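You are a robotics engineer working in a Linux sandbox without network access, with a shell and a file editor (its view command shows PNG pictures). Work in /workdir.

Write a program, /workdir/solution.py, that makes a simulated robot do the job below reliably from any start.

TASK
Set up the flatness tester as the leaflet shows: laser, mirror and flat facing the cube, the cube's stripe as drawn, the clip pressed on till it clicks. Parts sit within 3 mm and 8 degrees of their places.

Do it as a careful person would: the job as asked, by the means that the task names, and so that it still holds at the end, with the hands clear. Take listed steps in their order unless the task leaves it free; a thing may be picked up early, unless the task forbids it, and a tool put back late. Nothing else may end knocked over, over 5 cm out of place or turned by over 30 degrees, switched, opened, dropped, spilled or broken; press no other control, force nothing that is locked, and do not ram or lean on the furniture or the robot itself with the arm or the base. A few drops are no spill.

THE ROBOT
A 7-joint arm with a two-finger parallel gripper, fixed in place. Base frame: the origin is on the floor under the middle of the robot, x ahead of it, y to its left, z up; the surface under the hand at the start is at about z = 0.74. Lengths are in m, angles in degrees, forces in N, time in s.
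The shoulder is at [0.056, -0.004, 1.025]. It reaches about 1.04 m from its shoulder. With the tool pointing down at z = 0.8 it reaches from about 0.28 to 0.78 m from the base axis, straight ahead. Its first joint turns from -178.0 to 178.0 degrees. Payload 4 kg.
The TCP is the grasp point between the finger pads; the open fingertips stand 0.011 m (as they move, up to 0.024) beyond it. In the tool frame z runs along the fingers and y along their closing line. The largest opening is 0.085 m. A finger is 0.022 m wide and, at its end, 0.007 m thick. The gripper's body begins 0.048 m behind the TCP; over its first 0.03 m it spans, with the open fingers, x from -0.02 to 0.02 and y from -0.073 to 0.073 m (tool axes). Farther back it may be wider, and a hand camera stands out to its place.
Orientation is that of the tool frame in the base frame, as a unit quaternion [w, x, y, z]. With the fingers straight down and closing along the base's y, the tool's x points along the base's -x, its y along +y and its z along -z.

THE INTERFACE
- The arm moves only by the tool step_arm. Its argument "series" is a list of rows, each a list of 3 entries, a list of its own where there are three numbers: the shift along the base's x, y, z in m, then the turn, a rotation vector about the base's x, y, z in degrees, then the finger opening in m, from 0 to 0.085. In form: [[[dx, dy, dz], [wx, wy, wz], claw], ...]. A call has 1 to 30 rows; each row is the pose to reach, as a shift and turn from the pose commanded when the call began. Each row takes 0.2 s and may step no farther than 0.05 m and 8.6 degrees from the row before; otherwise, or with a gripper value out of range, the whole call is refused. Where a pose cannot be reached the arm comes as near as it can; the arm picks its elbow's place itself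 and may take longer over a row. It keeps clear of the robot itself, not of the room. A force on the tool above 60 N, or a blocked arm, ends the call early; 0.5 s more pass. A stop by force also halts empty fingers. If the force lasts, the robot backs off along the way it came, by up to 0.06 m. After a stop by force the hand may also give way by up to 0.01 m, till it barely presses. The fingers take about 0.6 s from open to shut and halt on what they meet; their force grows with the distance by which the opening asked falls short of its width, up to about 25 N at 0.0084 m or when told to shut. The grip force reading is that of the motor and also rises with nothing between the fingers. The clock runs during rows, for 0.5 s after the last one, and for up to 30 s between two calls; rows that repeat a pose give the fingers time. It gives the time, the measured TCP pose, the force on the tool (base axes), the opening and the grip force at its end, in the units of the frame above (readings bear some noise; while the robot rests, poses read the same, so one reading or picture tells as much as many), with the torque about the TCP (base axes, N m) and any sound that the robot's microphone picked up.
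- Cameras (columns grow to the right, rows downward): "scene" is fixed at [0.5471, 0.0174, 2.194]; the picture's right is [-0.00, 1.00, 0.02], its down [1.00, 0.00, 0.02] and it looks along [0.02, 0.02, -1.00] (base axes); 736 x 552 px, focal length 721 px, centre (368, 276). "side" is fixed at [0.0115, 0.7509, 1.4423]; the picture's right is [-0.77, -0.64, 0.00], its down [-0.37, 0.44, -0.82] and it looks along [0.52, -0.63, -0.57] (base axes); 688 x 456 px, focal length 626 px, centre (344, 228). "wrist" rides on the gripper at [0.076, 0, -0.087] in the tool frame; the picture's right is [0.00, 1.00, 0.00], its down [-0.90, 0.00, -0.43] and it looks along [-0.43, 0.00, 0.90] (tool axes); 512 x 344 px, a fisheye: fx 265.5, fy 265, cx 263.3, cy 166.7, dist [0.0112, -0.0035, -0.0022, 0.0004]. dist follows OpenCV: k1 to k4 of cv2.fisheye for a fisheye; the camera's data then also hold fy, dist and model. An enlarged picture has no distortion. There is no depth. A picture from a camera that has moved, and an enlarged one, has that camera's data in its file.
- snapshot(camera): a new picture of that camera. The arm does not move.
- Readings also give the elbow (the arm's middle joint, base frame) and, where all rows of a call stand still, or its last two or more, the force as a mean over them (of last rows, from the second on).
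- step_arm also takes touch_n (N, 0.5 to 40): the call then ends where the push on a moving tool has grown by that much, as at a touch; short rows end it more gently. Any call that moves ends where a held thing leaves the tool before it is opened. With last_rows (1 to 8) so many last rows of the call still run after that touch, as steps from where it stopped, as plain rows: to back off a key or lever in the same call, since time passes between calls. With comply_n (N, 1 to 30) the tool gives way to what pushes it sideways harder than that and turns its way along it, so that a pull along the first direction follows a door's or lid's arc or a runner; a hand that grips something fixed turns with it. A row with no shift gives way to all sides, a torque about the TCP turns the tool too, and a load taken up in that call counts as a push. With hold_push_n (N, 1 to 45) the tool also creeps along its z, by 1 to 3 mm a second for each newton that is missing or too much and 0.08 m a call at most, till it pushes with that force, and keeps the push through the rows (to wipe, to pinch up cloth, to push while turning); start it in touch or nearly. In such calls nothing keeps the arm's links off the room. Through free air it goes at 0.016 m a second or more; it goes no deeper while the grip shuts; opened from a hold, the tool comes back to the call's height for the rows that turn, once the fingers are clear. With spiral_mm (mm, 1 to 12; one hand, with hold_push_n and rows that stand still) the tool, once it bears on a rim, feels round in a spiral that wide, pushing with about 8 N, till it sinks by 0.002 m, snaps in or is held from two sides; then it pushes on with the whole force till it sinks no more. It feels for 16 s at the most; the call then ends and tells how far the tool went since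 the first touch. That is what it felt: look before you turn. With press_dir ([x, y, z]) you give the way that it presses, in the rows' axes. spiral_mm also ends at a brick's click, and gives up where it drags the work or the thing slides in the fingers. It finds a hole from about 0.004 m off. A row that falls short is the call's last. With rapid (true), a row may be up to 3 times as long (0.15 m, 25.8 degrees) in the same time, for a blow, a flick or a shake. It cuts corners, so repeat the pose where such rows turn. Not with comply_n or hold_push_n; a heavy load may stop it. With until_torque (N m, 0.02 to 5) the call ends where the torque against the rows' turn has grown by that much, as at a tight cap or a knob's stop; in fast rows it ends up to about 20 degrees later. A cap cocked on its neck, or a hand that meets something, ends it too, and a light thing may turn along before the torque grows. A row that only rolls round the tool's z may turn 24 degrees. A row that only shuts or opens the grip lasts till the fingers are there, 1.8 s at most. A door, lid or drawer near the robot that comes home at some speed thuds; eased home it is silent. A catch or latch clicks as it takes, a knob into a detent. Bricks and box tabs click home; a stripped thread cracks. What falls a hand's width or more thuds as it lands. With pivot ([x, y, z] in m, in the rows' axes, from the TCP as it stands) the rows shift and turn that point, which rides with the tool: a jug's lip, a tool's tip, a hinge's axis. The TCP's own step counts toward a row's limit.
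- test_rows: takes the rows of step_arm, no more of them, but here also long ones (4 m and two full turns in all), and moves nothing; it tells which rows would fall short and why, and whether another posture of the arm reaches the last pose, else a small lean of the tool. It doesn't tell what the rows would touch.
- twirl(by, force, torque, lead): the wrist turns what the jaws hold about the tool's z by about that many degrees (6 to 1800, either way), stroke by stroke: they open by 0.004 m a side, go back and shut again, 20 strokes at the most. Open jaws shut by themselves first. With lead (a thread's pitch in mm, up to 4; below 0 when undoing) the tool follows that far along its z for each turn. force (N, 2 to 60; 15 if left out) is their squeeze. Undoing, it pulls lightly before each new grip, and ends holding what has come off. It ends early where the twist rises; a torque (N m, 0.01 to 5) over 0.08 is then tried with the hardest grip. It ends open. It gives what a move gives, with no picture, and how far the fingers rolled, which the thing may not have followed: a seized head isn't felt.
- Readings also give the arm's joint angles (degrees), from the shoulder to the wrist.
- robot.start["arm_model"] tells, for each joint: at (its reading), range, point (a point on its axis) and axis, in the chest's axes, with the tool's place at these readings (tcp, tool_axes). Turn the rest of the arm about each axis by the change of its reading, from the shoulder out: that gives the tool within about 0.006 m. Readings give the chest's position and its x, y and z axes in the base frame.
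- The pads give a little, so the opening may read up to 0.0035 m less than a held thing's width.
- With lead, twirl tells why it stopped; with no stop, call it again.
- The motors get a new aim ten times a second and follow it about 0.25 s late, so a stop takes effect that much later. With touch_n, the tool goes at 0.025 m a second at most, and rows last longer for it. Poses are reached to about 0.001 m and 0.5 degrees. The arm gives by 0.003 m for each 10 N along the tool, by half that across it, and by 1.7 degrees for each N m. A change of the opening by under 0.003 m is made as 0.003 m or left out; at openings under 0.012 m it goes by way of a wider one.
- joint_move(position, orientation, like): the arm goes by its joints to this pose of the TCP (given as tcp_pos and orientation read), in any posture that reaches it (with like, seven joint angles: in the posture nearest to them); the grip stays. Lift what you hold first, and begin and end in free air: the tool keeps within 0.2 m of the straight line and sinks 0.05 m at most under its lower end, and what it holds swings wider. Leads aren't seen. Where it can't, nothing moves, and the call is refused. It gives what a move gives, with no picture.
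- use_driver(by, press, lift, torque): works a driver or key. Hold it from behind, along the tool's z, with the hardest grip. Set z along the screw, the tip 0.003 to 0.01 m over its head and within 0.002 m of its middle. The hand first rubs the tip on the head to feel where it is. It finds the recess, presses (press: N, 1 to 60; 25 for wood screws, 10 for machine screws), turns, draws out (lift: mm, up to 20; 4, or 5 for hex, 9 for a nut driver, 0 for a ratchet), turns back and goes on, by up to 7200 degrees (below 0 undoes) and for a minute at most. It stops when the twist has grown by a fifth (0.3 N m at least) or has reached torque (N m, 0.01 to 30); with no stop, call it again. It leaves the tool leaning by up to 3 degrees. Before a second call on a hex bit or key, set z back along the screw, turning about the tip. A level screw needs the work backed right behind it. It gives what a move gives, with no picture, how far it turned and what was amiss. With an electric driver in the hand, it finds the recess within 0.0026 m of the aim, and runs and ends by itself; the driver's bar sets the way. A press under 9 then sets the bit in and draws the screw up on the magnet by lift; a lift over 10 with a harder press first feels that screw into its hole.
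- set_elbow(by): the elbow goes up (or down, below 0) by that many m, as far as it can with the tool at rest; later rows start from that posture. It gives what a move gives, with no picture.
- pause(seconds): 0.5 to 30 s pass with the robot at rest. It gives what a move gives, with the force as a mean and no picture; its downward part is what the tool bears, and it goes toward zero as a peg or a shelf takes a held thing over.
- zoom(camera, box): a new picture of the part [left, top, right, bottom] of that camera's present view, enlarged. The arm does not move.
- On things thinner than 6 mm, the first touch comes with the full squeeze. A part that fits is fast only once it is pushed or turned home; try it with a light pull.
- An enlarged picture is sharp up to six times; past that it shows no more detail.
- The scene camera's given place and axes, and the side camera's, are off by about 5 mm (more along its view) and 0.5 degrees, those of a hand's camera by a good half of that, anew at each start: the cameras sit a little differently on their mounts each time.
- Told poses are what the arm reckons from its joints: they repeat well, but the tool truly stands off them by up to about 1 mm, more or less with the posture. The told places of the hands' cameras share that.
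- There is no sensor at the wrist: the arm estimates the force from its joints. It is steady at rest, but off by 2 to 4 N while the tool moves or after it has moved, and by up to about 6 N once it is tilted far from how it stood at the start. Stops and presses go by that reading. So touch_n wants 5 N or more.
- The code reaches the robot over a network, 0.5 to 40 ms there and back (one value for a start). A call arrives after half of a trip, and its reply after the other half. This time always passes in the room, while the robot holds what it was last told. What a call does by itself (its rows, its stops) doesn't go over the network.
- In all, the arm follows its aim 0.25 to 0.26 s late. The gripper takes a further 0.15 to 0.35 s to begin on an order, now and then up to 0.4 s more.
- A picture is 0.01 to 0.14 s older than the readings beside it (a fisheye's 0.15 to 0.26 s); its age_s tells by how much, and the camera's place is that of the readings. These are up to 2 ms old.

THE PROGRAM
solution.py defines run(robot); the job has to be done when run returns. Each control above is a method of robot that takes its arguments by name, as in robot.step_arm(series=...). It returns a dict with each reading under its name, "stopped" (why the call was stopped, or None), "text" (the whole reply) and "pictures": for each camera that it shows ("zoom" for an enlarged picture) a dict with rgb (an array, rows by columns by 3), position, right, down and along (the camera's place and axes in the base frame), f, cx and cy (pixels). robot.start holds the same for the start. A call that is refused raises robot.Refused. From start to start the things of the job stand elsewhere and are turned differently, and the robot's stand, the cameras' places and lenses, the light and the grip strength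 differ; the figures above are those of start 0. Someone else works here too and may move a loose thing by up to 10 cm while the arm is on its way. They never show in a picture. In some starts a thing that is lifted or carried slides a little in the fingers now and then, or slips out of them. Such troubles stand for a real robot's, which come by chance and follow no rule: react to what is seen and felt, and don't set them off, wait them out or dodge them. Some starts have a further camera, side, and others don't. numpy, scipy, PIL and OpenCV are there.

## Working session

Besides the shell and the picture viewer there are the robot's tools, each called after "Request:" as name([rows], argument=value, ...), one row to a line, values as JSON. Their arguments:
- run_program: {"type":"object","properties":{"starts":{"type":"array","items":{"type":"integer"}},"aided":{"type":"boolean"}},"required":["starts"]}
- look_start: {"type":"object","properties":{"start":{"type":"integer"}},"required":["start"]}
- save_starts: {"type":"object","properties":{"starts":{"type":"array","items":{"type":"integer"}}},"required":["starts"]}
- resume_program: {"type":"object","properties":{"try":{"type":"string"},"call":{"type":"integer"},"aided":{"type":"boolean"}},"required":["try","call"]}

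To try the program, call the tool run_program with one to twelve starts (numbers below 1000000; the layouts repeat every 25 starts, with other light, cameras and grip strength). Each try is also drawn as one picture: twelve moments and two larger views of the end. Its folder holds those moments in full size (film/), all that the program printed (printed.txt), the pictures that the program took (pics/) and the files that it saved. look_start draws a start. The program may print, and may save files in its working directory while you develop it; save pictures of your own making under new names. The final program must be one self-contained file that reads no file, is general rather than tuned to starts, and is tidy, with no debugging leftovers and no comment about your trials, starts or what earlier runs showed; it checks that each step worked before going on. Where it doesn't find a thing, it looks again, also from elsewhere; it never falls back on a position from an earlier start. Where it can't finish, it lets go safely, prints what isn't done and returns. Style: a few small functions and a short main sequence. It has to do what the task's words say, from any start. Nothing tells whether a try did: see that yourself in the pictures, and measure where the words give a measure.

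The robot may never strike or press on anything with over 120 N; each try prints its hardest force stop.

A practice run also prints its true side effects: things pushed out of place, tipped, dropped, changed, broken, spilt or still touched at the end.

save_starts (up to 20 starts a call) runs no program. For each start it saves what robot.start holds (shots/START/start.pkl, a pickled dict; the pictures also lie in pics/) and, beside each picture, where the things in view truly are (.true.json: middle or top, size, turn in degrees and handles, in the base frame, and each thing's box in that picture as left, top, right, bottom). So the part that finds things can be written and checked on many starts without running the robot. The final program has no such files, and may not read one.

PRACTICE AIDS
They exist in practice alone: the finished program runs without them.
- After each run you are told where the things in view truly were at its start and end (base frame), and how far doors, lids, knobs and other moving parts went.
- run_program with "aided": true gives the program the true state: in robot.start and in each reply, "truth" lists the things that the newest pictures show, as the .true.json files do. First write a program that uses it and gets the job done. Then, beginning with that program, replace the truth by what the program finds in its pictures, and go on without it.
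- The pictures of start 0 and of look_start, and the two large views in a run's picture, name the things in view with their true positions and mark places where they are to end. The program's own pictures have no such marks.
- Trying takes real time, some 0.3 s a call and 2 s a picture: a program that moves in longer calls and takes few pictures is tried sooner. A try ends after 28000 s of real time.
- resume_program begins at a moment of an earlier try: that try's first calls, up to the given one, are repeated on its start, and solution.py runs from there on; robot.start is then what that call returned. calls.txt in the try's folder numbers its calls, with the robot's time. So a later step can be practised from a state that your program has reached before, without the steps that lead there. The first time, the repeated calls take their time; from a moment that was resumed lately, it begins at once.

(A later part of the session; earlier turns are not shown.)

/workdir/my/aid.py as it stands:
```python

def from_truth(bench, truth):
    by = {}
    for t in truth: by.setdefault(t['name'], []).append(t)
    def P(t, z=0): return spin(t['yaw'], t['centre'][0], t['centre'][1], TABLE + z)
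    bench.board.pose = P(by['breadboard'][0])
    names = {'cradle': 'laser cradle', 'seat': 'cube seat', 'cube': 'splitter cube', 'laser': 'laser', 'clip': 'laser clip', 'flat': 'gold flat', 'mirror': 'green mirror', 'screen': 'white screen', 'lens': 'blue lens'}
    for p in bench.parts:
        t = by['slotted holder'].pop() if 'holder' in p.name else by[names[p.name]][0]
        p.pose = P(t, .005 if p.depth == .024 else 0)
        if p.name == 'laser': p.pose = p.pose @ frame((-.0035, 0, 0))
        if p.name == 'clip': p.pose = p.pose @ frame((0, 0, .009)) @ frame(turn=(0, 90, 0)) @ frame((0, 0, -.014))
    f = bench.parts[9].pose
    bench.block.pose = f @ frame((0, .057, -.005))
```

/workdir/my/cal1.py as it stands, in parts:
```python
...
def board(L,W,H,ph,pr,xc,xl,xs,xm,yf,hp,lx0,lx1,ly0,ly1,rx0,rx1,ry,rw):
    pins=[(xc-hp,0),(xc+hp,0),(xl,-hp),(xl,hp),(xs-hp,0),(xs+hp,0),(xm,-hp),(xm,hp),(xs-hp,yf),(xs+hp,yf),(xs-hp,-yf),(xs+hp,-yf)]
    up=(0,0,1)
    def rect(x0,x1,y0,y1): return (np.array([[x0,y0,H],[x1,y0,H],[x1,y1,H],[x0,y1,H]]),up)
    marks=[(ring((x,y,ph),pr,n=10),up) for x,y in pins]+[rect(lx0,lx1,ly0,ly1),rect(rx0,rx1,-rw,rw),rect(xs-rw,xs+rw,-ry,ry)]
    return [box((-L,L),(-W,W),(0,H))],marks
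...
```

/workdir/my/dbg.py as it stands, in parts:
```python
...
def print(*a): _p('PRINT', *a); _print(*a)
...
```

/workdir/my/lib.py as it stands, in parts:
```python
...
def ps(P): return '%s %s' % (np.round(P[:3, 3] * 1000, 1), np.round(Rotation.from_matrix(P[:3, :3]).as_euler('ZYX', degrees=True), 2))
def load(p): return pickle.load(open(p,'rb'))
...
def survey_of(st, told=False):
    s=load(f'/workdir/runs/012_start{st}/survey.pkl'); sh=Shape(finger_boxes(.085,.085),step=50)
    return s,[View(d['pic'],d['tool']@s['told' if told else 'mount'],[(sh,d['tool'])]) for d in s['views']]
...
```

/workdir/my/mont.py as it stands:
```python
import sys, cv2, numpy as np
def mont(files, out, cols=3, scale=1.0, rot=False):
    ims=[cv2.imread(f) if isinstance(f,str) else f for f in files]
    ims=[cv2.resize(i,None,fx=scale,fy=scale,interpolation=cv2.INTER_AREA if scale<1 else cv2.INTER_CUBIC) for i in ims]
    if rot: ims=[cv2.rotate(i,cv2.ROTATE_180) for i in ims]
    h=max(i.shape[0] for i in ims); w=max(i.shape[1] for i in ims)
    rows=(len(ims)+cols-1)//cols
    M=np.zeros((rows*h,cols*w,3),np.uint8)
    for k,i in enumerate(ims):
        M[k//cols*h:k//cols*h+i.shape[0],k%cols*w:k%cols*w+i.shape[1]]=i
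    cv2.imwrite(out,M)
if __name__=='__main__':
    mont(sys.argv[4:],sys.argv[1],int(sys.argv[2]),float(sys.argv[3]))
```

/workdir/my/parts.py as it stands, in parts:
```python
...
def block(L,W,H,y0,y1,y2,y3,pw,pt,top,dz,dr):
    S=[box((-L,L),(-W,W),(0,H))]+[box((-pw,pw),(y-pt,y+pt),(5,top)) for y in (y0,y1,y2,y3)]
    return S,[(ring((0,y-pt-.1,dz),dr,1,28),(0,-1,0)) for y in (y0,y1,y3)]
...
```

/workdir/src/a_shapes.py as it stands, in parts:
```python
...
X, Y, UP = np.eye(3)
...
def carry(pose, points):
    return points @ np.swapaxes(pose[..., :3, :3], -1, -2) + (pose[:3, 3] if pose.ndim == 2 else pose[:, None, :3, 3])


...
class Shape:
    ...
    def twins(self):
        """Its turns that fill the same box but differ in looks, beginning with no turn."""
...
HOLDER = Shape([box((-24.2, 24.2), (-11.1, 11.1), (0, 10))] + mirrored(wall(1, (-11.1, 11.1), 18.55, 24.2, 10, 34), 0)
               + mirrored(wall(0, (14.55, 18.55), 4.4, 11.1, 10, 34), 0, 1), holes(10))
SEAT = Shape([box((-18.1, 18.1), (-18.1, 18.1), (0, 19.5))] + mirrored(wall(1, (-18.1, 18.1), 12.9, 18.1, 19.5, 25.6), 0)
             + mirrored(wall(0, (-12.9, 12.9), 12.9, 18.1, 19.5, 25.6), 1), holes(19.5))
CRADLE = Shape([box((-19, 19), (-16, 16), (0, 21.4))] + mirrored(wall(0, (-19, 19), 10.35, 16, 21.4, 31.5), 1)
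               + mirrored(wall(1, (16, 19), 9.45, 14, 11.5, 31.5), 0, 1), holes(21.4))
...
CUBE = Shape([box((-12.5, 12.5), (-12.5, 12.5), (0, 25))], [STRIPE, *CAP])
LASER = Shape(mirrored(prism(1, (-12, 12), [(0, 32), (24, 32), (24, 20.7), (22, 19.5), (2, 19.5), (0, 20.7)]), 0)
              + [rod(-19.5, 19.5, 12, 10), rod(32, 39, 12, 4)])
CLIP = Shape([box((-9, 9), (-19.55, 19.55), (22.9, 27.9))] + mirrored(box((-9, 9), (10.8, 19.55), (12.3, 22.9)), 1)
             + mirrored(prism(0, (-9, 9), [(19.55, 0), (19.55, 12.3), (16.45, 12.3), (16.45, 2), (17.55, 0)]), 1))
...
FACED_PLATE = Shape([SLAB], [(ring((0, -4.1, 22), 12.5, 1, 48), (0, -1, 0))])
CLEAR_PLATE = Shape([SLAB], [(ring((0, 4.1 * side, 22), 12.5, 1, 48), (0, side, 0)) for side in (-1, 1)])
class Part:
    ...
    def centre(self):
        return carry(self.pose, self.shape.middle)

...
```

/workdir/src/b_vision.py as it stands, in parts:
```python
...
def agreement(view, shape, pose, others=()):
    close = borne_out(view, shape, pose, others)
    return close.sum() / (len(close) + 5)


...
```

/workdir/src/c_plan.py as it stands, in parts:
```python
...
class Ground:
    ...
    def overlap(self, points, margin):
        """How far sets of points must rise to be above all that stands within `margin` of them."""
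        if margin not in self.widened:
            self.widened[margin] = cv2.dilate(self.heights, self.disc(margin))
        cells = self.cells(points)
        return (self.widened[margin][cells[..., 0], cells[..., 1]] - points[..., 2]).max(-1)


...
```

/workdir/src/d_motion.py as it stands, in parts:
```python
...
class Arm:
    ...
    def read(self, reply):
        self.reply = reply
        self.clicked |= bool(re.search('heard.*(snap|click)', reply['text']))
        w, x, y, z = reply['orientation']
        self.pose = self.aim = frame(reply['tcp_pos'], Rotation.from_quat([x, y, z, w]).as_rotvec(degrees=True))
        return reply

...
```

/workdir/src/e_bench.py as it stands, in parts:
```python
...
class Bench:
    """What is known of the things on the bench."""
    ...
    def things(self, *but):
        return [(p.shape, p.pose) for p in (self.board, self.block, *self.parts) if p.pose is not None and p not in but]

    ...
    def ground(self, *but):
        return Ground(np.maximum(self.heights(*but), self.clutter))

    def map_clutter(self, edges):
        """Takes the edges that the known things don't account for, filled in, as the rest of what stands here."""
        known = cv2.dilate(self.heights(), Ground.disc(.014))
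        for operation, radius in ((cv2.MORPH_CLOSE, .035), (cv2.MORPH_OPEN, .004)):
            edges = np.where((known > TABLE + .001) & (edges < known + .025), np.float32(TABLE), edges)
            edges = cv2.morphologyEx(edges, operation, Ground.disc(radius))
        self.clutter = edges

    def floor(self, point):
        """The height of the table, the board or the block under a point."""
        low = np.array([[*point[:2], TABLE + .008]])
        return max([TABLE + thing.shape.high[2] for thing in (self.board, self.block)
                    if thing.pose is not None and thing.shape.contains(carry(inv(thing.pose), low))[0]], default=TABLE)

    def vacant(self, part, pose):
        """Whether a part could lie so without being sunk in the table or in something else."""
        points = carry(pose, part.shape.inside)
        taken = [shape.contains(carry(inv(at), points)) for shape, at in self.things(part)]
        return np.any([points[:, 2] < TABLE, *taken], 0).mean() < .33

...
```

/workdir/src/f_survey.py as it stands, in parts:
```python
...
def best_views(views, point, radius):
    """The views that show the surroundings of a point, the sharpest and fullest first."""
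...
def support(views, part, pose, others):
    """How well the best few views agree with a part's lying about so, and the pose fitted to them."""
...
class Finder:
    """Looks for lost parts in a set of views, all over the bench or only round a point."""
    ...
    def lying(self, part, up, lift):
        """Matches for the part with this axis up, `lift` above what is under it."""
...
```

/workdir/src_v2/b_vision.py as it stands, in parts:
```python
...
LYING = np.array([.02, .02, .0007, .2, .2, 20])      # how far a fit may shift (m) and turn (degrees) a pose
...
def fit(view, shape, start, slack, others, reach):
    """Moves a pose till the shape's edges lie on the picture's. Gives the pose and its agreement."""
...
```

```bash
cd /workdir; cat src/e_bench.py src/f_survey.py
```

```text
# ---------------------------------------------------------------- the bench

class Bench:
    """What is known of the things on the bench."""

    def __init__(self):
        self.board, self.block = Part('board', BOARD), Part('slotted block', BLOCK, sides=(UP,))
        self.parts = leaflet_steps(self.board)
        self.clutter = np.full(Ground.SIZE, TABLE + .07, np.float32)

    def things(self, *but):
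        return [(p.shape, p.pose) for p in (self.board, self.block, *self.parts) if p.pose is not None and p not in but]

    def heights(self, *but):
        solids = [carry(pose, solid) for shape, pose in self.things(*but) for solid in shape.solids]
        if self.board.pose is not None:
            solids += [carry(self.board.pose, ring(pin + UP * 24, 3, n=6) / 1000) for pin in PINS]
        heights = np.full(Ground.SIZE, TABLE, np.float32)
        for solid in sorted(solids, key=lambda solid: solid[:, 2].max()):
            cv2.fillConvexPoly(heights, cv2.convexHull(Ground.cells(solid)[:, ::-1].astype(np.int32)), max(solid[:, 2].max(), TABLE))
        return heights

    def ground(self, *but):
        return Ground(np.maximum(self.heights(*but), self.clutter))

    def map_clutter(self, edges):
        """Takes the edges that the known things don't account for, filled in, as the rest of what stands here."""
        known = cv2.dilate(self.heights(), Ground.disc(.014))
        for operation, radius in ((cv2.MORPH_CLOSE, .035), (cv2.MORPH_OPEN, .004)):
            edges = np.where((known > TABLE + .001) & (edges < known + .025), np.float32(TABLE), edges)
            edges = cv2.morphologyEx(edges, operation, Ground.disc(radius))
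        self.clutter = edges

    def floor(self, point):
        """The height of the table, the board or the block under a point."""
        low = np.array([[*point[:2], TABLE + .008]])
        return max([TABLE + thing.shape.high[2] for thing in (self.board, self.block)
                    if thing.pose is not None and thing.shape.contains(carry(inv(thing.pose), low))[0]], default=TABLE)

    def vacant(self, part, pose):
        """Whether a part could lie so without being sunk in the table or in something else."""
        points = carry(pose, part.shape.inside)
        taken = [shape.contains(carry(inv(at), points)) for shape, at in self.things(part)]
        return np.any([points[:, 2] < TABLE, *taken], 0).mean() < .33

    def free_spots(self, part, near):
        """Poses on an open piece of the table, in easy reach, where a part can be gripped afresh."""
        room = ndimage.distance_transform_edt(self.ground(part).heights < TABLE + .005) * Ground.CELL
        places = np.dstack(np.mgrid[:room.shape[0], :room.shape[1]]) * Ground.CELL + Ground.ORIGIN
        merit = np.minimum(room, .09) - abs(norm(places, axis=2) - .5) / 5 - norm(places - near[:2], axis=2) / 30
        merit[(places[..., 0] < .36) | (abs(places[..., 1]) > .5)] = -1
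        x, y = places[np.unravel_index(merit.argmax(), room.shape)]
        return [part.shape.resting(up, yaw, (x, y, TABLE)) for up in part.sides for yaw in range(0, 360, 20)]

    def shift(self, part, pose):
        """Gives a part a new pose; what is fitted to it goes along."""
        for rider in self.parts:
            if rider.fitted and rider.host is part:
                self.shift(rider, pose @ inv(part.pose) @ rider.pose)
        part.pose = pose


def station(radius, azimuth, pitch):
    """A tool pose from which the camera looks down on the bench."""
    pose = tool_pose((0, 0, 0), 180 + azimuth, pitch)
    return nudged(pose, carry(spin(azimuth), np.array([radius, 0, TABLE + .4])) - carry(pose, CAMERA))


STATIONS = [station(radius, azimuth, pitch) for radius, pitch, azimuths in (
    (.44, 20, (35, 5, -25)), (.56, 25, (-35, -10, 15, 42)), (.66, 35, (52, 25, 0, -22, -42)),
    (.77, 40, (-42, -24, -6, 12, 30, 48))) for azimuth in azimuths]


def viewpoint(point, distance, like, ground, hand):
    """A tool pose, turned much like the given one, that has the point in clear sight beyond the fingers."""
    tools = np.array([tool_pose(point, heading, pitch) @ frame((-.012, 0, -distance))
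                      for heading in range(0, 360, 10) for pitch in range(-40, 61, 10)])
    sights = unit(point - carry(tools, CAMERA[None])[:, 0])
    slant = np.degrees(np.arccos(-sights[:, 2]))
    turn = np.degrees(Rotation.from_matrix(tools[:, :3, :3] @ like[:3, :3].T).magnitude())
    cost = strain(tools) + turn / 30 + (np.maximum(abs(slant - 30) - 10, 0) / 12) ** 2
    lines = point - sights[:, None] * np.linspace(.06, .2, 8)[:, None]
    cost += 5 * (ground.overlap(lines, .016) > 0) + 50 * (ground.overlap(carry(tools, hand), .016) > -.015)
    if cost.min() > 50 and distance < .3:
        return viewpoint(point, distance + .04, like, ground, hand)
    return tools[cost.argmin()]


def camera_error(sightings):
    """From (camera pose, board pose) pairs: the turn and shift of the camera that make them agree, and the board's pose."""
    first = sightings[0][1]

    def unpack(x):
        return frame(x[:3] / 1000, x[3:6]), spin(x[6], x[7], x[8], TABLE + x[9] / 1000)

    def misfit(x):
        fix, board = unpack(x)
        off = [carry(camera @ fix @ inv(camera) @ seen, BOARD.corners) - carry(board, BOARD.corners) for camera, seen in sightings]
        return np.r_[1000 * np.ravel(off), x[:3] / 4, x[3:6], x[9]]

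    start = np.r_[np.zeros(6), np.degrees(np.arctan2(first[1, 0], first[0, 0])), first[:2, 3], 0]
    return unpack(least_squares(misfit, start, loss='soft_l1').x)


# ---------------------------------------------------------------- the survey

SEARCH_ORDER = (BLOCK, FACED_PLATE, CLEAR_PLATE, SEAT, LASER, CRADLE, CUBE, CLIP, HOLDER)    # hardest to mistake first


class Overhead:
    """A view's sharp edges as if seen straight down from its eye, to be laid on the map at any height."""
    PIXEL, SIZE = .0015, 760

    def __init__(self, view):
        self.eye, n = view.eye, self.SIZE
        level = View({'rgb': None, 'f': (self.eye[2] - TABLE) / self.PIXEL, 'cx': n / 2, 'cy': n / 2},
                     frame(self.eye, unit(np.array([1., 1, 0])) * 180))
        source = view.project(self.eye + level.rays(np.dstack(np.mgrid[:n, :n][::-1]))).astype(np.float32)
        free = np.pad(np.ones(np.array(view.rgb.shape[:2]) - 2, np.uint8), 1)
        for shape, at in view.blinds:
            for solid in shape.solids:
                cv2.fillConvexPoly(free, cv2.convexHull(view.project(carry(at, solid)).astype(np.int32)), 0)
        valid = cv2.remap(cv2.erode(free, np.ones((7, 7))), source, None, cv2.INTER_NEAREST).astype(np.float32)
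        slopes = np.dstack(gradients(cv2.remap(view.rgb, source, None, cv2.INTER_LINEAR)))
        sharp = np.maximum(norm(slopes, axis=2) - .9 * norm(cv2.GaussianBlur(slopes, (0, 0), 2.5), axis=2), 0)
        edges = cv2.GaussianBlur(unit(slopes) * (valid * sharp / np.hypot(sharp, .08))[..., None], (0, 0), .6)
        self.layer = np.dstack([edges, dot(edges, edges), valid])

    def placing(self, z):
        """The affine map from the map's cells to the layer's pixels, for things at this height."""
        pixel = self.PIXEL * (self.eye[2] - z) / (self.eye[2] - TABLE)
        return np.c_[np.eye(2) * Ground.CELL / pixel, ((Ground.ORIGIN - self.eye[:2]) / pixel + self.SIZE / 2 - .5)[::-1]]


def edge_points(views):
    """Points on the edges of things: where the views agree best when laid over each other at a height."""
    overheads, points = [Overhead(view) for view in views], []
    for z in TABLE + np.arange(-.003, .28, .003):
        total = np.zeros(Ground.SIZE + (8,), np.float32)
        for overhead in overheads:
            total += cv2.warpAffine(overhead.layer, overhead.placing(z), Ground.SIZE[::-1], flags=cv2.INTER_LINEAR | cv2.WARP_INVERSE_MAP)
        count = total[..., 7]
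        shared = np.einsum('ijk,ijk->ij', total[..., :6], total[..., :6]) - total[..., 6]
        score = cv2.GaussianBlur(shared / (count * (count - 1) + 2), (0, 0), .7) * (count > 2.5)
        cells = np.argwhere(score > .2)
        points.append(np.c_[Ground.ORIGIN + cells * Ground.CELL, np.full(len(cells), z), score[tuple(cells.T)]])
    points = np.vstack(points)
    wins, seen = np.zeros((2, len(points)))
    for overhead in overheads:
        pixels = (points[:, :2] - overhead.eye[:2]) * (overhead.eye[2] - TABLE) / (overhead.eye[2] - points[:, 2:3])
        pixels = tuple(np.clip(pixels / Overhead.PIXEL + Overhead.SIZE / 2, 0, Overhead.SIZE - 1).astype(int).T)
        best = np.zeros((Overhead.SIZE,) * 2, np.float32)
        np.maximum.at(best, pixels, points[:, 3])
        valid = overhead.layer[pixels][:, 7]
        wins, seen = wins + valid * (points[:, 3] > .88 * cv2.dilate(best, np.ones((3, 3)))[pixels]), seen + valid
    return points[wins >= .42 * seen, :3]


def edge_heights(views):
    """A map of how high the edges of things lie, without stray specks."""
    points = edge_points(views)
    voxels = (*Ground.cells(points).T, np.rint((points[:, 2] - TABLE) / .003).astype(int) + 1)
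    filled = np.zeros(Ground.SIZE + (voxels[2].max() + 1,), bool)
    filled[voxels] = True
    line = ndimage.label(filled, np.ones((3, 3, 3)))[0][voxels]
    points, heights = points[np.bincount(line)[line] >= 16], np.full(Ground.SIZE, TABLE, np.float32)
    np.maximum.at(heights, tuple(Ground.cells(points).T), points[:, 2])
    return heights


def best_views(views, point, radius):
    """The views that show the surroundings of a point, the sharpest and fullest first."""
    around, rated = point + ring((0, 0, 0), radius, n=12), []
    for view in views:
        shown = view.shows(view.project(around))
        for shape, at in view.blinds:
            shown &= ~shape.hides(carry(inv(at), around), carry(inv(at), view.eye))
        rated += [(norm(point - view.eye) / shown.mean() ** 2, view)] if shown.mean() > .5 else []
    return [view for _, view in sorted(rated, key=lambda r: r[0])]


def support(views, part, pose, others):
    """How well the best few views agree with a part's lying about so, and the pose fitted to them."""
    shape = part.shape
    best = best_views(views, carry(pose, shape.middle), shape.radius)[:4]
    if not best:
        return 0., pose
    pose = fit(best[0], shape, pose, LYING, others, shape.radius / 12)
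    score = sum(agreement(view, shape, fit(view, shape, pose, LYING / 20, others, 0), others) for view in best) / (len(best) + .3)
    coloured = part.colour in [colour(best[0], shape, pose @ spin(turn), others) for turn in (0, 180)]
    return score + .25 * coloured, pose


def ranked(views, part, poses, others):
    return [pose for _, pose in sorted((support(views, part, pose, others) for pose in poses), key=lambda found: -found[0])]


def hunt(views, shape, rests, places, span):
    """Tries resting poses within `span` of each place; gives the best matches, two at a spot at the most."""
    matches, distinct = [], []
    for place in places:
        for view in best_views(views, place + UP * shape.middle[2], shape.radius + span / 2)[:1]:
            matches += search(view, shape, [frame(place) @ rest for rest in rests], span)[:6]
    for _, pose in sorted(matches, key=lambda match: -match[0]):
        if sum(norm(carry(pose, shape.middle) - carry(p, shape.middle)) < .02 for p in distinct) < 2:
            distinct.append(pose)
    return distinct


class Finder:
    """Looks for lost parts in a set of views, all over the bench or only round a point."""

    def __init__(self, views, bench, near=None):
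        self.views, self.bench, self.matches = views, bench, {}
        if near is None:
            self.grid = box(np.arange(.3, .95, .07), np.arange(-.52, .7, .07), [0])
        else:
            self.grid = near * (1, 1, 0) + box(*[np.arange(-.105, .11, .07)] * 2, [0])

    def lying(self, part, up, lift):
        """Matches for the part with this axis up, `lift` above what is under it."""
        shape, floor, key = part.shape, self.bench.floor, (part.shape, tuple(up), lift)
        if key not in self.matches:
            cell = box((-.035, .035), (-.035, .035), [0])
            places = [point + UP * (z + lift) for point in self.grid for z in {floor(corner) for corner in point + cell}]
            rests = [shape.resting(up, yaw) for yaw in range(0, 180 if abs(up[2]) > .99 and 180 in part.turns else 360, 10)]
            self.matches[key] = [pose for pose in hunt(self.views, shape, rests, places, .05)[:100]
                                 if abs(carry(pose, shape.corners)[:, 2].min() - lift - floor(carry(pose, shape.middle))) < .006]
        return self.matches[key]

    def slotted(self, part):
        """Matches for a plate that stands in the block."""
        block = self.bench.block.pose
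        if block is None or part.shape not in (FACED_PLATE, CLEAR_PLATE):
            return []
        return hunt(self.views, part.shape, [frame(-block[:3, 3]) @ block], carry(block, SLOTS), .018)

    def leads(self, part, sides, lift=0.):
        """Poses in which the part may lie with one of these axes up, the likeliest first."""
        ground, found = self.bench.ground(part), []
        for poses in [self.slotted(part)] + [self.lying(part, up, lift) for up in sides]:
            in_the_open = (pose for pose in poses if ground.overlap(carry(pose, part.shape.middle)[None], 0) < .065)
            found += itertools.islice((pose for pose in in_the_open if self.bench.vacant(part, pose)), 16)
        return ranked(self.views, part, found, self.bench.things(part))[:4]
```

```bash
cd /workdir; cat src/g_task.py
```

```text
# ---------------------------------------------------------------- finding things

class Scout:
    """Finds and measures the things on the bench with the hand camera."""

    def __init__(self, robot):
        self.arm, self.bench = Arm(robot), Bench()
        self.held, self.in_hand, self.edges, self.surveys = None, None, None, 0

    def hand(self):
        width = self.arm.reply['grip_width']
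        return hand_points(*sorted((width, self.arm.opening or width)))

    def go(self, goal):
        load = [carry(self.in_hand, self.held.shape.points[::3])] if self.held else []
        self.arm.travel(goal, self.bench.ground(), np.vstack([self.hand(), *load]))

    def face(self, point, distance, like=None):
        self.go(viewpoint(point, distance, self.arm.pose if like is None else like, self.bench.ground(), self.hand()))

    def frame_up(self, shape, pose, margin):
        corners = carry(pose, shape.corners)
        return self.arm.zoom(np.vstack([corners + step for step in box(*[(-margin, margin)] * 3)]))

    def look(self, part, like=None, distance=.075, margin=.006):
        self.face(part.centre(), distance, like)
        return self.frame_up(part.shape, part.pose, margin)

    def look_around(self, point):
        views, point = [], np.r_[point[:2], TABLE + .02]
        for heading in (120, 180, 240):
            self.face(point, .17, tool_pose(point, bearing(point) + heading))
            views.append(self.arm.zoom(point + ring((0, 0, 0), .16)))
        return Finder(views, self.bench, point)

    def locate(self, part, view, turns=range(-8, 9, 4), span=.008):
        """Measures a part that lies about where it is thought to; tells whether it is there."""
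        shape, others = part.shape, self.bench.things(part)
        guesses = [nudged(part.pose, turn=UP * turn, about=shape.middle) for turn in turns]
        pose = measure(view, shape, guesses, span, LYING, others)
        if agreement(view, shape, pose, others) < .68:
            leaning = measure_leaning(view, shape, pose, span, others)
            if evidence(view, shape, leaning, others) > 1.15 * max(evidence(view, shape, pose, others), 0) + CLEARLY:
                pose = leaning
        there = believed(agreement(view, shape, pose, others), pose, part.pose, shape.middle) and self.bench.vacant(part, pose)
        if there:
            part.pose = pose
        return there

    def identify(self, part):
        """Looks from several sides: tells whether this part lies at its pose, and settles which way round."""
        shape, others, twins = part.shape, self.bench.things(part), part.shape.twins()
        natural, across = bearing(part.centre()) + 135, np.degrees(np.arctan2(part.pose[1, 1], part.pose[0, 1]))
        heading = natural + wrap(4 * (across + 45 - natural)) / 4
        tally, best = 10. * (np.arange(len(twins)) == 0), 0
        if part.up is not None:
            tally += 300 * (part.pose @ twins)[:, 2, :3] @ part.up
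        for n, turn in enumerate((0, 90, 180, -90)):
            view = self.look(part, tool_pose((0, 0, 0), heading + turn), margin=.012)
            there = self.locate(part, view) if n else self.locate(part, view, range(0, 360, 6), .014)
            if not there or not (n or self.match_colour(part, view)):
                return False
            rivals = part.pose @ inv(twins[best]) @ twins
            tally += [evidence(view, shape, fit(view, shape, rival, LYING / 10, others, 0), others) for rival in rivals]
            best = tally.argmax()
            part.pose, part.unsure = rivals[best], (tally > tally[best] - CLEARLY).sum() > 1
            if n and not part.unsure:
                break
        return True

    def match_colour(self, part, view):
        """Tells whether the part has the colour it should, and turns its pose so that the colour is at its +x end."""
        for way in (part.pose, part.pose @ spin(180)):
            if part.colour in (None, colour(view, part.shape, way, self.bench.things(part))):
                part.pose = way
                return True
        return False

    def leads(self, part, overview):
        """Poses in which a lost part may lie, the likeliest first; looks for more only when asked for them."""
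        sides = part.sides if part.up is None else [part.up]
        spotted = overview.leads(part, sides) if overview else []
        yield from spotted[:1]
        if spotted or part.last_seen is not None:
            point = carry(spotted[0], part.shape.middle) if part.last_seen is None else part.last_seen
            nearby = self.look_around(point)
            yield from nearby.leads(part, sides)[:2]
            yield from spotted[1:]
            part.up = None
            if part.host and part.host.pose is not None and norm((part.goals()[0][:3, 3] - point)[:2]) < .06:
                yield raised(part.goals()[0], part.depth / 3)
            yield from nearby.leads(part, part.sides)
            yield from nearby.leads(part, part.sides, .025)
        yield from overview.leads(part, part.sides) if overview else []

    def find(self, part, overview):
        for pose in self.leads(part, overview):
            found = False
            try:
                part.pose = pose
                found = self.identify(part)
            finally:
                part.pose = part.pose if found else None
            if found:
                return
        raise Trouble(f'the {part.name} was not found')

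    def sight_board(self, guesses, span, like=None, distance=.2):
        """Looks at the whole board; gives the camera's pose and the board's, or None if it isn't there."""
        board = self.bench.board
        view, others = self.look(board, like, distance), self.bench.things(board)
        pose = measure(view, BOARD, guesses, span, 2 * LOOSE, others)
        return (view.pose, pose) if agreement(view, BOARD, pose, others) > .68 else None

    def board_is_there(self):
        pose = self.bench.board.pose
        sighting = None if pose is None else self.sight_board([pose], .015)
        return sighting is not None and norm(carry(sighting[1], BOARD.corners) - carry(pose, BOARD.corners), axis=1).max() < .007

    def find_board(self, views):
        """Finds the board, and from several looks at it, how the camera really sits on the hand."""
        board, sightings = self.bench.board, []
        found = hunt(views, BOARD, [spin(yaw) for yaw in range(0, 360, 5)], box((.45, .7), (-.25, 0, .25), [TABLE]), .14)
        self.bench.shift(board, ranked(views, board, found[:6], ())[0])
        for heading, pitch, distance in ((90, 20, .24), (90, 0, .12), (180, 30, .2), (180, 0, .12), (270, 0, .12), (270, 20, .24)):
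            guesses = [board.pose @ spin(turn + way) for turn in (-1.5, 0, 1.5) for way in (0, 180)]
            like = tool_pose((0, 0, 0), bearing(board.centre()) + heading, pitch)
            sighting = self.sight_board(guesses, .012 if sightings else .035, like, distance)
            if sighting:
                sightings.append(sighting)
                self.bench.shift(board, levelled(sighting[1], BOARD.middle))
        if len(sightings) < 4:
            raise Trouble('the board was not found')
        fix, pose = camera_error(sightings)
        self.bench.shift(board, pose)
        self.arm.mount = self.arm.mount @ fix
        return [View(view.picture, view.pose @ fix, view.blinds) for view in views]

    def survey(self, board_known):
        """Takes pictures of the whole bench, each time from slightly other places."""
        views, aside = [], spin((0, 5, -5)[self.surveys % 3])
        self.surveys += 1
        for pose in STATIONS:
            self.go(aside @ pose)
            views.append(self.arm.snapshot())
        views = views if board_known else self.find_board(views)
        self.edges = edge_heights(views)
        self.bench.map_clutter(self.edges)
        return Finder(views, self.bench)

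    def take_stock(self, near):
        """Checks the things near a point, or without one those on the whole bench, and finds those that are lost."""
        bench, board_known = self.bench, self.board_is_there()
        overview = None if board_known and near is not None else self.survey(board_known)
        things = sorted((bench.block, *bench.parts), key=lambda part: SEARCH_ORDER.index(part.shape))
        for part in things:
            if part.pose is not None and (overview or norm((part.centre() - near)[:2]) < .11):
                if not self.locate(part, self.look(part)):
                    part.lose()
        for part in things:
            if part.pose is None:
                self.find(part, overview)
                if overview:
                    bench.map_clutter(self.edges)
        for part in bench.parts:
            part.check_place()


# ---------------------------------------------------------------- the job

HOVER = .028                                         # above the rim, where a part is lined up with its place
FIRM = 40                                            # the hardest push on the clip, in newtons


class Job(Scout):
    """Moves the parts to their places."""

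    def __init__(self, robot):
        super().__init__(robot)
        self.grasp_sets, self.taken_from = {}, None

    def grasps(self, part):
        if part.shape not in self.grasp_sets:
            self.grasp_sets[part.shape] = Grasps(part)
        return self.grasp_sets[part.shape]

    def plan(self, part):
        """The grasp to use, the pose to take the part to, and whether that is its place or only a free spot."""
        grasps, ground = self.grasps(part), self.bench.ground(part)

        def direct(start, beat):
            choice = (beat, None, None)
            for goal in part.goals():
                cost, k = grasps.best([start, goal], ground, self.arm.pose, choice[0])
                choice = choice if k is None else (cost, k, goal)
            return choice

        best = (*direct(part.pose, np.inf), True)
        if best[0] > 8:
            for spot in self.bench.free_spots(part, part.centre()):
                rest = direct(spot, 14)[0] + 6 - 3 * spot[2, 2]
                cost, k = grasps.best([part.pose, spot], ground, self.arm.pose, best[0] - rest)
                best = best if k is None else (cost + rest, k, spot, False)
        if best[1] is None:
            raise Trouble(f'there is no room to grip the {part.name}')
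        return best[1:]

    def pick(self, part, k):
        arm, grasps = self.arm, self.grasps(part)
        width, tool = grasps.widths[grasps.axes[k]], part.pose @ grasps.poses[k]
        opening = arm.opening = min(width + 2 * MARGIN, .085)
        lowest = carry(tool, grasps.points[grasps.axes[k]])[:, 2].min()
        self.go(raised(tool, carry(part.pose, part.shape.corners)[:, 2].max() + .008 - lowest))
        if not self.locate(part, self.frame_up(part.shape, part.pose, .006)):
            raise Trouble(f'the {part.name} is not where it was')
        tool = part.pose @ grasps.poses[k]
        arm.slide(raised(tool, arm.pose[2, 3] - tool[2, 3]))
        if arm.slide(tool, step=.005, touch_n=10):
            grasps.shun(k)
            raise Trouble(f'the fingers met something at the {part.name}')
        in_hand = inv(arm.pose) @ part.pose
        if not -.0045 < arm.grip(0) - width < .002:
            arm.grip(opening)
            grasps.shun(k)
            raise Trouble(f'the fingers missed the {part.name}')
        self.held, self.in_hand, self.taken_from = part, in_hand, part.pose
        part.lose()
        if arm.slide(raised(arm.aim, .02), step=.011):
            raise Trouble(f'the {part.name} did not come up')

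    def measure_held(self, view):
        """Measures how the part sits in the fingers; tells whether that worked."""
        shape, view = self.held.shape, View(view.picture, inv(self.arm.pose) @ view.pose, [(view.blinds[0][0], np.eye(4))])
        sight = unit(carry(self.in_hand, shape.middle) - view.eye)

        def best(turns, slack):
            guesses = [nudged(self.in_hand, sight * depth, Y * turn, shape.middle)
                       for turn in turns for depth in np.arange(-.003, .016, .003)]
            return measure(view, shape, guesses, (.002, .014), slack, normal=sight)

        slid, turned = best([0], SLIDING), best(range(-45, 46, 5), SWIVELLING)
        pose = turned if evidence(view, shape, turned) > evidence(view, shape, slid) + CLEARLY else slid
        seen = believed(agreement(view, shape, pose), pose, self.in_hand, shape.middle)
        if seen:
            self.in_hand = pose
        return seen

    def line_up(self, goal):
        """Holds the part over its place, measures both, and gives the place anew."""
        part, host = self.held, self.held.host
        on_host = inv(host.pose) @ goal
        self.go(raised(goal, part.depth + HOVER) @ inv(self.in_hand))
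        around = carry(goal, box((-.03, .03), (-.03, .03), [0]))
        view = self.arm.zoom(np.vstack([carry(self.arm.pose @ self.in_hand, 1.2 * part.shape.corners), around]))
        if not self.measure_held(view):
            raise Trouble(f'the {part.name} is not in the hand as it was')
        others = [*self.bench.things(host), (part.shape, self.arm.pose @ self.in_hand)]
        if host.shape is BOARD:
            slack = np.r_[.003, .003, .0005, .03, .03, .3]
            pose = measure(view, BOARD_CLOSE, [host.pose], .006, slack, others, focus=(goal[:3, 3], .045))
            score = min(agreement(view, BOARD_CLOSE, pose, others), 1.5 * agreement(view, BOARD, pose, others))
        else:
            pose = measure(view, host.shape, [host.pose], .006, LYING / 3, others)
            score = agreement(view, host.shape, pose, others)
        if not believed(score, pose, host.pose, on_host[:3, 3]):
            raise Trouble(f'the {host.name} is not where it was')
        self.bench.shift(host, levelled(pose, about=on_host[:3, 3]))
        return host.pose @ on_host

    def insert(self, goal):
        arm, part = self.arm, self.held
        for _ in range(3):
            goal = self.line_up(goal)
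            tool = goal @ inv(self.in_hand)
            if np.isinf(strain(tool)) or self.bench.ground().overlap(carry(tool, self.hand()), 0) > .001:
                raise Trouble(f'the {part.name} has slid too far in the fingers')
            if arm.slide(raised(tool, part.depth + .004)):
                raise Trouble(f'the {part.name} did not get to its place')
            if 'left the tool' in (arm.slide(raised(tool, -.0005), step=.002, touch_n=8) or ''):
                raise Trouble(f'the {part.name} slipped out')
            if arm.pose[2, 3] - tool[2, 3] < max(.003, part.depth / 4):
                return self.release(goal)
            arm.slide(raised(arm.pose, part.depth), step=.008)
        raise Trouble(f'the {part.name} will not go in')

    def set_down(self, spot):
        self.go(raised(spot, .025) @ inv(self.in_hand))
        self.measure_held(self.frame_up(self.held.shape, self.arm.pose @ self.in_hand, .01))
        tool = spot @ inv(self.in_hand)
        if np.isinf(strain(tool)) or self.bench.ground().overlap(carry(tool, self.hand()), 0) > .001:
            raise Trouble(f'the {self.held.name} has slid too far in the fingers')
        self.lower(spot)

    def lower(self, spot):
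        self.go(raised(spot, .02) @ inv(self.in_hand))
        self.arm.slide(raised(spot, -.002) @ inv(self.in_hand), step=.003, touch_n=8)
        self.release(spot)

    def put_down(self):
        """Lays what is held on a free spot, in whichever way suits the grip."""
        spots, ground = np.array(self.bench.free_spots(self.held, self.arm.pose[:3, 3])), self.bench.ground()
        self.measure_held(self.frame_up(self.held.shape, self.arm.pose @ self.in_hand, .01))
        tools = spots @ inv(self.in_hand)
        costs = effort(tools) + [crowding(ground, points) for points in carry(tools, self.hand())]
        costs += 3 - 3 * spots[:, 2, 2] + .3 * (1 - tools[:, :3, 0] @ self.arm.pose[:3, 0])
        hanging = tool_pose(spots[0][:3, 3], 180) @ self.in_hand
        anyhow = raised(hanging, TABLE - carry(hanging, self.held.shape.corners)[:, 2].min())
        self.lower(spots[costs.argmin()] if np.isfinite(costs.min()) else anyhow)

    def release(self, pose):
        part, self.held = self.held, None
        part.pose = self.taken_from
        self.bench.shift(part, pose)
        self.arm.grip(self.arm.reply['grip_width'] + 2 * MARGIN + .001)
        self.arm.slide(raised(self.arm.aim, .024), step=.013)

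    def install(self, part):
        """Takes a part to its place, by way of a free spot if need be, and sees that it sits there."""
        for _ in range(5):
            k, target, final = self.plan(part)
            self.pick(part, k)
            (self.insert if final else self.set_down)(target)
            part.up = None
            if not (self.identify(part) if part.unsure else self.locate(part, self.look(part))):
                raise Trouble(f'the {part.name} did not stay where it was put')
            if part.check_place():
                return
        raise Trouble(f'the {part.name} is not in its place')

    def press(self, clip):
        """Pushes the clip down with the shut fingertips till it clicks."""
        arm, ground = self.arm, self.bench.ground()
        arm.grip(0)
        top = carry(clip.pose, UP * clip.shape.high[2])
        tools = np.array([tool_pose(top, heading, pitch) @ frame((.01 * np.sign(pitch), 0, -tip_length(0)))
                          for heading in range(0, 360, 15) for pitch in range(-40, 41, 10)])
        room = [crowding(ground, points) for points in carry(raised(tools, .006), self.hand())]
        costs = 2 * effort(tools) + room + .3 * (1 - tools[:, :3, 0] @ arm.pose[:3, 0])
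        if np.isinf(costs.min()):
            raise Trouble('there is no room to press the clip')
        tool = tools[costs.argmin()]
        self.go(raised(tool, .012))
        arm.slide(raised(tool, -.003), step=.002, touch_n=6)
        for _ in range(14):
            if arm.clicked or norm(arm.reply['force']) > FIRM or arm.pose[2, 3] < tool[2, 3] - .008:
                break
            arm.slide(raised(arm.aim, -.003))
        arm.slide(raised(tool, .03), step=.01)
        arm.grip(.085)
        if not (self.locate(clip, self.look(clip)) and clip.check_place() and arm.clicked):
            raise Trouble('the clip has not clicked home')

    def assemble(self):
        """Does the steps that are still to do, then looks each part over once more."""
        for part in self.bench.parts:
            if not part.fitted:
                self.arm.clicked &= part.shape is not CLIP
                self.install(part)
            if part.shape is CLIP and not self.arm.clicked:
                self.press(part)
        for part in self.bench.parts:
            if not (self.locate(part, self.look(part)) and part.check_place()):
                part.fitted = False
                raise Trouble(f'the {part.name} has left its place')

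    def free_hand(self):
        """Gets the hand empty, open and clear, with the arm in its usual posture."""
        arm = self.arm
        if self.held and arm.grip(0) < .003:
            self.held.last_seen, self.held.up, self.held = arm.pose[:3, 3], None, None
        if self.held:
            arm.slide(raised(arm.pose, .02), step=.011)
            self.put_down()
        arm.slide(raised(arm.pose, max(TABLE + .13 - arm.pose[2, 3], 0)), step=.015)
        arm.opening = .085
        if arm.twisted():
            with suppress(Trouble):
                self.go(STATIONS[1])
            arm.untwist(STATIONS[:7])

    def undone(self):
        parts = [f'{part.name} in its place' for part in self.bench.parts if not part.fitted]
        return parts + ['clip clicked'] * (not self.arm.clicked)


def run(robot):
    job, trouble_at, failures = Job(robot), None, 0
    for _ in range(24):
        to_do, stocked = len(job.undone()), False
        try:
            job.free_hand()
            job.take_stock(trouble_at)
            stocked = True
            job.assemble()
            break
        except (Trouble, robot.Refused) as trouble:
            print(f'Looking again: {trouble}')
            failures = 1 if len(job.undone()) < to_do else failures + 1
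            trouble_at = job.arm.pose[:3, 3] if stocked and failures % 3 else None
    try:
        job.free_hand()
        job.go(STATIONS[1])
    except (Trouble, robot.Refused) as trouble:
        print(f'Could not draw back: {trouble}')
    print('Not done: ' + ', '.join(job.undone()) if job.undone() else 'The flatness tester is set up.')
```

```bash
cd /workdir; cat my/dbg.py my/t13.py my/lg.sh my/mv.sh my/lib.py my/ed.py; cat /tmp/a.txt | tail -5; ls runs | tail
```

```text
# ======== dev logging
import time as _t, pickle as _pk, sys as _sys
np.set_printoptions(precision=2, suppress=True, linewidth=200)
_T0 = _t.time(); _N = [0]; _LOG = []
_print = print
_OUT = open('log.txt', 'w')
def _p(*a): _print('[%4d]' % (_t.time() - _T0), *a, flush=True, file=_OUT)
def _ps(P): return '%s %s' % (np.round(P[:3, 3] * 1000, 1), np.round(Rotation.from_matrix(P[:3, :3]).as_euler('ZYX', degrees=True), 1))
_follow = Arm.follow
def follow(self, poses, **o):
    r = _follow(self, poses, **o); s, t = gap(poses[-1], self.pose); R = self.reply
    extra = [l for l in R['text'].split('\n') if l.split(':')[0] not in ('mean force', "joints allow a turn about the tool's z of", 'clock','tcp_pos','orientation','force','wrist_torque','grip_width','finger_force','joint angles','elbow','chest position','chest axes')]
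    _p('   mv%d' % len(poses), np.round(self.pose[:3, 3] * 1000, 1), np.round(tool_angles(self.pose)).astype(int), 'e', np.round(s * 1000, 1), '%.1f' % norm(t), 'F', R['force'], 'w%.1f' % (R['grip_width'] * 1000), 'J', np.round(R['joint angles']).astype(int), 't%d' % R['clock'], o or '', [l[:110] for l in extra] or '')
    return r
Arm.follow = follow
_NAMES = {id(v): k for k, v in list(globals().items()) if isinstance(v, Shape)}
def _draw(view, shape, pose, others, name):
    im = cv2.resize(np.ascontiguousarray(view.rgb[..., ::-1]), None, fx=1.5, fy=1.5, interpolation=cv2.INTER_CUBIC)
    im = np.clip(255 * (im / 255.) ** .7, 0, 255).astype(np.uint8)
    seen, px, n = view.outline(shape, pose, others)
    ok = np.abs(edge_offsets(view, px, n, 3)) < max(.8, .00017 / view.pixel_size(pose[:3, 3]))
    for p, o in zip(px, ok): cv2.circle(im, tuple(np.rint(((p + .5) * 1.5 - .5) * 16).astype(int)), 14, (0, 255, 0) if o else (0, 0, 255), -1, cv2.LINE_AA, 4)
    cv2.imwrite(name, im)
def _note(caller, view, shape, start, pose, score, others):
    _N[0] += 1; nm = _NAMES.get(id(shape), '?')
    d = carry(pose, shape.middle) - carry(start, shape.middle)
    _p(' fit#%d' % _N[0], caller, nm, 'score %.2f' % score, _ps(pose), 'moved', np.round(d * 1000, 1), np.round(gap(start, pose)[1], 1))
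    _draw(view, shape, pose, others, 'f%03d_%s_%s.jpg' % (_N[0], caller, nm))
    _LOG.append(dict(n=_N[0], caller=caller, name=nm, pic=view.picture, cam=view.pose, start=start, pose=pose, score=score, others=[(_NAMES.get(id(s)), p) for s, p in others], blinds=[(s.solids, p) for s, p in view.blinds]))
_measure = measure
def measure(view, shape, guesses, span, slack, others=(), **k):
    pose, score = _measure(view, shape, guesses, span, slack, others, **k)
    _note(_sys._getframe(1).f_code.co_name, view, shape, guesses[len(guesses) // 2], pose, score, others)
    return pose, score
def _trace(cls, *names):
    for name in names:
        def make(f, name):
            def g(self, *a, **k):
                _p(name.upper(), *[x.name for x in a if isinstance(x, Part)])
                return f(self, *a, **k)
            return g
        setattr(cls, name, make(getattr(cls, name), name))
_trace(Job, *[n for n in ('pick', 'insert', 'set_down', 'put_down', 'release', 'install', 'find_board', 'press', 'survey', 'withdraw', 'find', 'identify', 'find_marks') if hasattr(Job, n)])
_plan = Job.plan
def plan(self, part):
    r = _plan(self, part); g = self.grasps(part); k = r[0]; gr = self.bench.ground(part)
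    _p(' plan', part.name, 'axis', g.axes[k], 'costs %.1f' % g.costs[k], [('%.1f' % effort(P @ g.poses[k:k + 1])[0], g.room_cost(k, P, gr), np.round(tool_angles(P @ g.poses[k])).tolist()) for P in (part.pose, r[1])], 'tcp', np.round(g.poses[k][:3, 3] * 1000, 1), _ps(r[1]), r[2:])
    return r
Job.plan = plan
def print(*a): _p('PRINT', *a); _print(*a)
_find_marks = Job.find_marks
def find_marks(self, part, view):
    r = _find_marks(self, part, view); _p(' marks ->', _ps(part.pose)); return r
Job.find_marks = find_marks
_eh = edge_heights; _S = [0]; _JOB = []
def edge_heights(views):
    E = _eh(views); _S[0] += 1; b = _JOB[0].bench
    _pk.dump(dict(views=[dict(pic=v.picture, cam=v.pose, tool=v.blinds[0][1], fingers=v.blinds[0][0].solids) for v in views], edges=E,
                  parts={p.name: (p.pose, p.last_seen, p.fitted) for p in (b.board, b.block, *b.parts)}), open('survey%d.pkl' % _S[0], 'wb'))
    return E
_init = Job.__init__
def init(self, robot): _JOB.append(self); _init(self, robot)
Job.__init__ = init
_run = run
def run(robot):
    try: _run(robot)
    finally:
        _pk.dump(_LOG, open('fits.pkl', 'wb'))
        if _JOB: b = _JOB[0].bench; _pk.dump({p.name: (p.pose, p.last_seen, p.fitted) for p in (b.board, b.block, *b.parts)}, open('end.pkl', 'wb'))
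exec(open('/workdir/my/lib.py').read())
import os
if sys.argv[1]=='0':
    for n in 'BLOCK HOLDER SEAT CRADLE CUBE LASER CLIP FACED_PLATE CLEAR_PLATE'.split(): print(n,len(globals()[n].twins()),len(globals()[n].inside),end='; ')
for st in map(int,sys.argv[1:]):
    s,V=survey_of(st); T=Bench(); from_truth(T,s['truth']); b=Bench(); b.board.pose=s['board']; print('== start',st)
    if not os.path.exists(f'/tmp/E{st}.npy'): np.save(f'/tmp/E{st}.npy',edge_heights(V))
    E=np.load(f'/tmp/E{st}.npy'); left=[T.block]+T.parts; out=[]; F=Finder(V,b)
    for part in sorted((b.block,*b.parts),key=lambda p:SEARCH_ORDER.index(p.shape)):
        t=time.time(); b.map_clutter(E)
        for n,c in enumerate(F.leads(part,[part.up])):
            m=[(norm(carry(c,part.shape.middle)-q.centre()),q) for q in left if q.shape is part.shape and q.colour==part.colour]
            e,q=min(m,key=lambda x:x[0])
            if e<.014: part.pose=q.pose; left.remove(q); out.append('%s%s:%d/%.0fs'%(part.name[:4],'#%d'%n if n else '',e*1000,time.time()-t)); break
        else: out.append(part.name+' LOST')
    print(' '.join(out),flush=True)
#!/bin/bash
# lg.sh run from to : log without moves
grep -v '    mv' /workdir/runs/$1/log.txt | sed -n "$2,$3p" | sed -E 's/ +/ /g; s/\[ /[/g; s/ \]/]/g; s/score //' | cut -c1-${4:-150}
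#!/bin/bash
# mv.sh run pattern before after : raw log around a pattern
grep -m1 -B$3 -A$4 -- "$2" /workdir/runs/$1/log.txt | sed -E 's/ +/ /g; s/\[ /[/g; s/ \]/]/g; s/score //; s/np.float64//g' | cut -c1-${5:-190}
import pickle,sys,time,json,glob
exec(''.join(open(f).read() for f in sorted(glob.glob('/workdir/src/*.py'))))
np.set_printoptions(precision=2, suppress=True, linewidth=200)
def ps(P): return '%s %s' % (np.round(P[:3, 3] * 1000, 1), np.round(Rotation.from_matrix(P[:3, :3]).as_euler('ZYX', degrees=True), 2))
def load(p): return pickle.load(open(p,'rb'))
def view_of(f):
    return View(f['pic'],f['cam'],[(Shape([s*1000 for s in sol],step=50),p) for sol,p in f['blinds']])
def others_of(f): return [(globals()[n],p) for n,p in f['others'] if n]
def draw(view, shape, pose, others=(), k=1.5):
    im = cv2.resize(np.ascontiguousarray(view.rgb[..., ::-1]), None, fx=k, fy=k, interpolation=cv2.INTER_CUBIC)
    im = np.clip(255 * (im / 255.) ** .7, 0, 255).astype(np.uint8)
    seen, px, n = view.outline(shape, pose, others)
    ok = np.abs(edge_offsets(view, px, n, 3)) < max(.8, .00025 / view.pixel_size(pose[:3, 3]))
    for p, o in zip(px, ok): cv2.circle(im, tuple(np.rint(((p + .5) * k - .5) * 16).astype(int)), 14, (0, 255, 0) if o else (0, 0, 255), -1, cv2.LINE_AA, 4)
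    return im
sys.path.insert(0,'/workdir/my')
from mont import mont
def survey_of(st, told=False):
    s=load(f'/workdir/runs/012_start{st}/survey.pkl'); sh=Shape(finger_boxes(.085,.085),step=50)
    return s,[View(d['pic'],d['tool']@s['told' if told else 'mount'],[(sh,d['tool'])]) for d in s['views']]
exec(open('/workdir/my/aid.py').read())
def hm_image(H,top=.12):
    im=cv2.applyColorMap(np.clip((H-TABLE)/top*255,0,255).astype(np.uint8),cv2.COLORMAP_TURBO); return im
def edit(p, *pairs):
    p='/workdir/'+p; s=open(p).read()
    for a,b in pairs:
        if isinstance(a,tuple):
            i=s.index(a[0]); j=s.index(a[1],i) if a[1] else len(s); s=s[:i]+b+s[j:]
        else:
            assert s.count(a)==1,(p,a,s.count(a)); s=s.replace(a,b)
    open(p,'w').write(s)
slot:1/16s flat:1/27s mirr:0/2s scre:0/18s lens:0/2s seat:0/19s lase:0/35s crad:0/20s cube:0/16s clip:1/29s flat:0/21s mirr:0/2s scre:1/2s lens:1/2s
== start 4
slot:0/17s flat:0/27s mirr:1/1s scre:1/18s lens:0/1s seat:1/18s lase:1/33s crad:2/20s cube:1/15s clip:1/26s flat:0/20s mirr:1/2s scre:1/2s lens:1/2s
== start 5
slot:1/16s flat:1/27s mirr:3/1s scre:0/16s lens:3/1s seat:1/17s lase:0/34s crad:1/19s cube:1/14s clip:0/27s flat:0/18s mirr:1/2s scre:2/2s lens:1/2s
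012_start6
012_start7
012_start8
012_start9
013_start0
013_start11
013_start3
013_start4
013_start5
013_start6
```

```bash
cd /workdir; cat > my/t20.py <<'E'
exec(open('/workdir/my/lib.py').read())
for n in 'BLOCK HOLDER SEAT CRADLE CUBE LASER CLIP FACED_PLATE CLEAR_PLATE'.split():
    print(n,[tuple(np.round(Rotation.from_matrix(t[:3,:3]).as_rotvec(degrees=True)).astype(int).tolist()) for t in globals()[n].twins()])
st=2
s,V=survey_of(st); T=Bench(); from_truth(T,s['truth']); b=Bench(); b.board.pose=s['board']
E=np.load(f'/tmp/E{st}.npy')
b.block.pose=T.block.pose
for p,q in zip(b.parts,T.parts):
    if p.shape is not HOLDER: p.pose=q.pose
b.map_clutter(E)
F=Finder(V,b); part=b.parts[5]
L=F.lying(part,UP,0.)
print(len(L))
g=b.ground(part)
for q in T.parts:
    if q.shape is HOLDER:
        d=[norm(carry(c,HOLDER.middle)-q.centre()) for c in L]; k=int(np.argmin(d))
        print(q.name,ps(q.pose),'rank',k,'err',d[k],'open',g.overlap(carry(L[k],HOLDER.middle)[None],0),'vac',b.vacant(part,L[k]),'floor',b.floor(q.centre()), 'sup',support(V,part,q.pose,b.things(part))[0])
        for v in best_views(V,q.centre(),.05)[:3]: print('   ',np.round(v.eye,2), agreement(v,HOLDER,fit(v,HOLDER,q.pose,LYING,b.things(part),.003),b.things(part)))
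E
time python3 my/t20.py
```

```text
BLOCK [(0, 0, 0)]
HOLDER [(0, 0, 0), (180, 0, 0)]
SEAT [(0, 0, 0), (0, 0, 90), (180, 0, 0), (127, 127, 0)]
CRADLE [(0, 0, 0), (0, 0, 90), (180, 0, 0), (127, 127, 0)]
CUBE [(0, 0, 0), (0, 0, 90), (90, 0, 0), (0, 90, 0), (0, -90, 0), (-90, 0, 0), (69, -69, -69), (69, -69, 69), (69, 69, 69), (-69, 69, 69), (180, 0, 0), (127, 127, 0)]
LASER [(0, 0, 0), (0, 0, 180), (90, 0, 0), (0, 127, 127)]
CLIP [(0, 0, 0), (180, 0, 0)]
FACED_PLATE [(0, 0, 0), (0, 0, 180), (180, 0, 0), (0, 180, 0)]
CLEAR_PLATE [(0, 0, 0), (180, 0, 0)]
85
flat holder [ 772. -285.  740.] [93.  0.  0.] rank 2 err 0.0012631384409244682 open 0.016000001907348627 vac True floor 0.74 sup 0.613487537034067
    [ 0.7  -0.32  1.14] 0.7222222222222222
    [ 0.61 -0.25  1.14] 0.7461139896373057
    [ 0.66 -0.    1.14] 0.46629213483146065
mirror holder [ 614. -155.  740.] [66.  0.  0.] rank 35 err 0.011193969447943136 open 0.019000022888183588 vac True floor 0.74 sup 0.6213609986853704
    [ 0.55 -0.1   1.14] 0.7362637362637363
    [ 0.61 -0.25  1.14] 0.6705202312138728
    [ 0.46 -0.32  1.14] 0.6079545454545454
screen holder [548. -43. 740.] [-82.   0.   0.] rank 3 err 0.0008810250329915276 open 0.019000022888183588 vac True floor 0.74 sup 0.6465815354367487
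    [ 0.55 -0.1   1.14] 0.7206703910614525
    [0.44 0.03 1.14] 0.5845410628019324
    [ 0.4  -0.19  1.14] 0.6714285714285714
lens holder [ 658. -234.  740.] [100.   0.   0.] rank 0 err 0.0005612791404152291 open 0.019000022888183588 vac True floor 0.74 sup 0.621935857121267
    [ 0.61 -0.25  1.14] 0.7165775401069518
    [ 0.55 -0.1   1.14] 0.58
    [ 0.46 -0.32  1.14] 0.755
real	0m19.179s
user	0m19.273s
sys	0m0.135s
```

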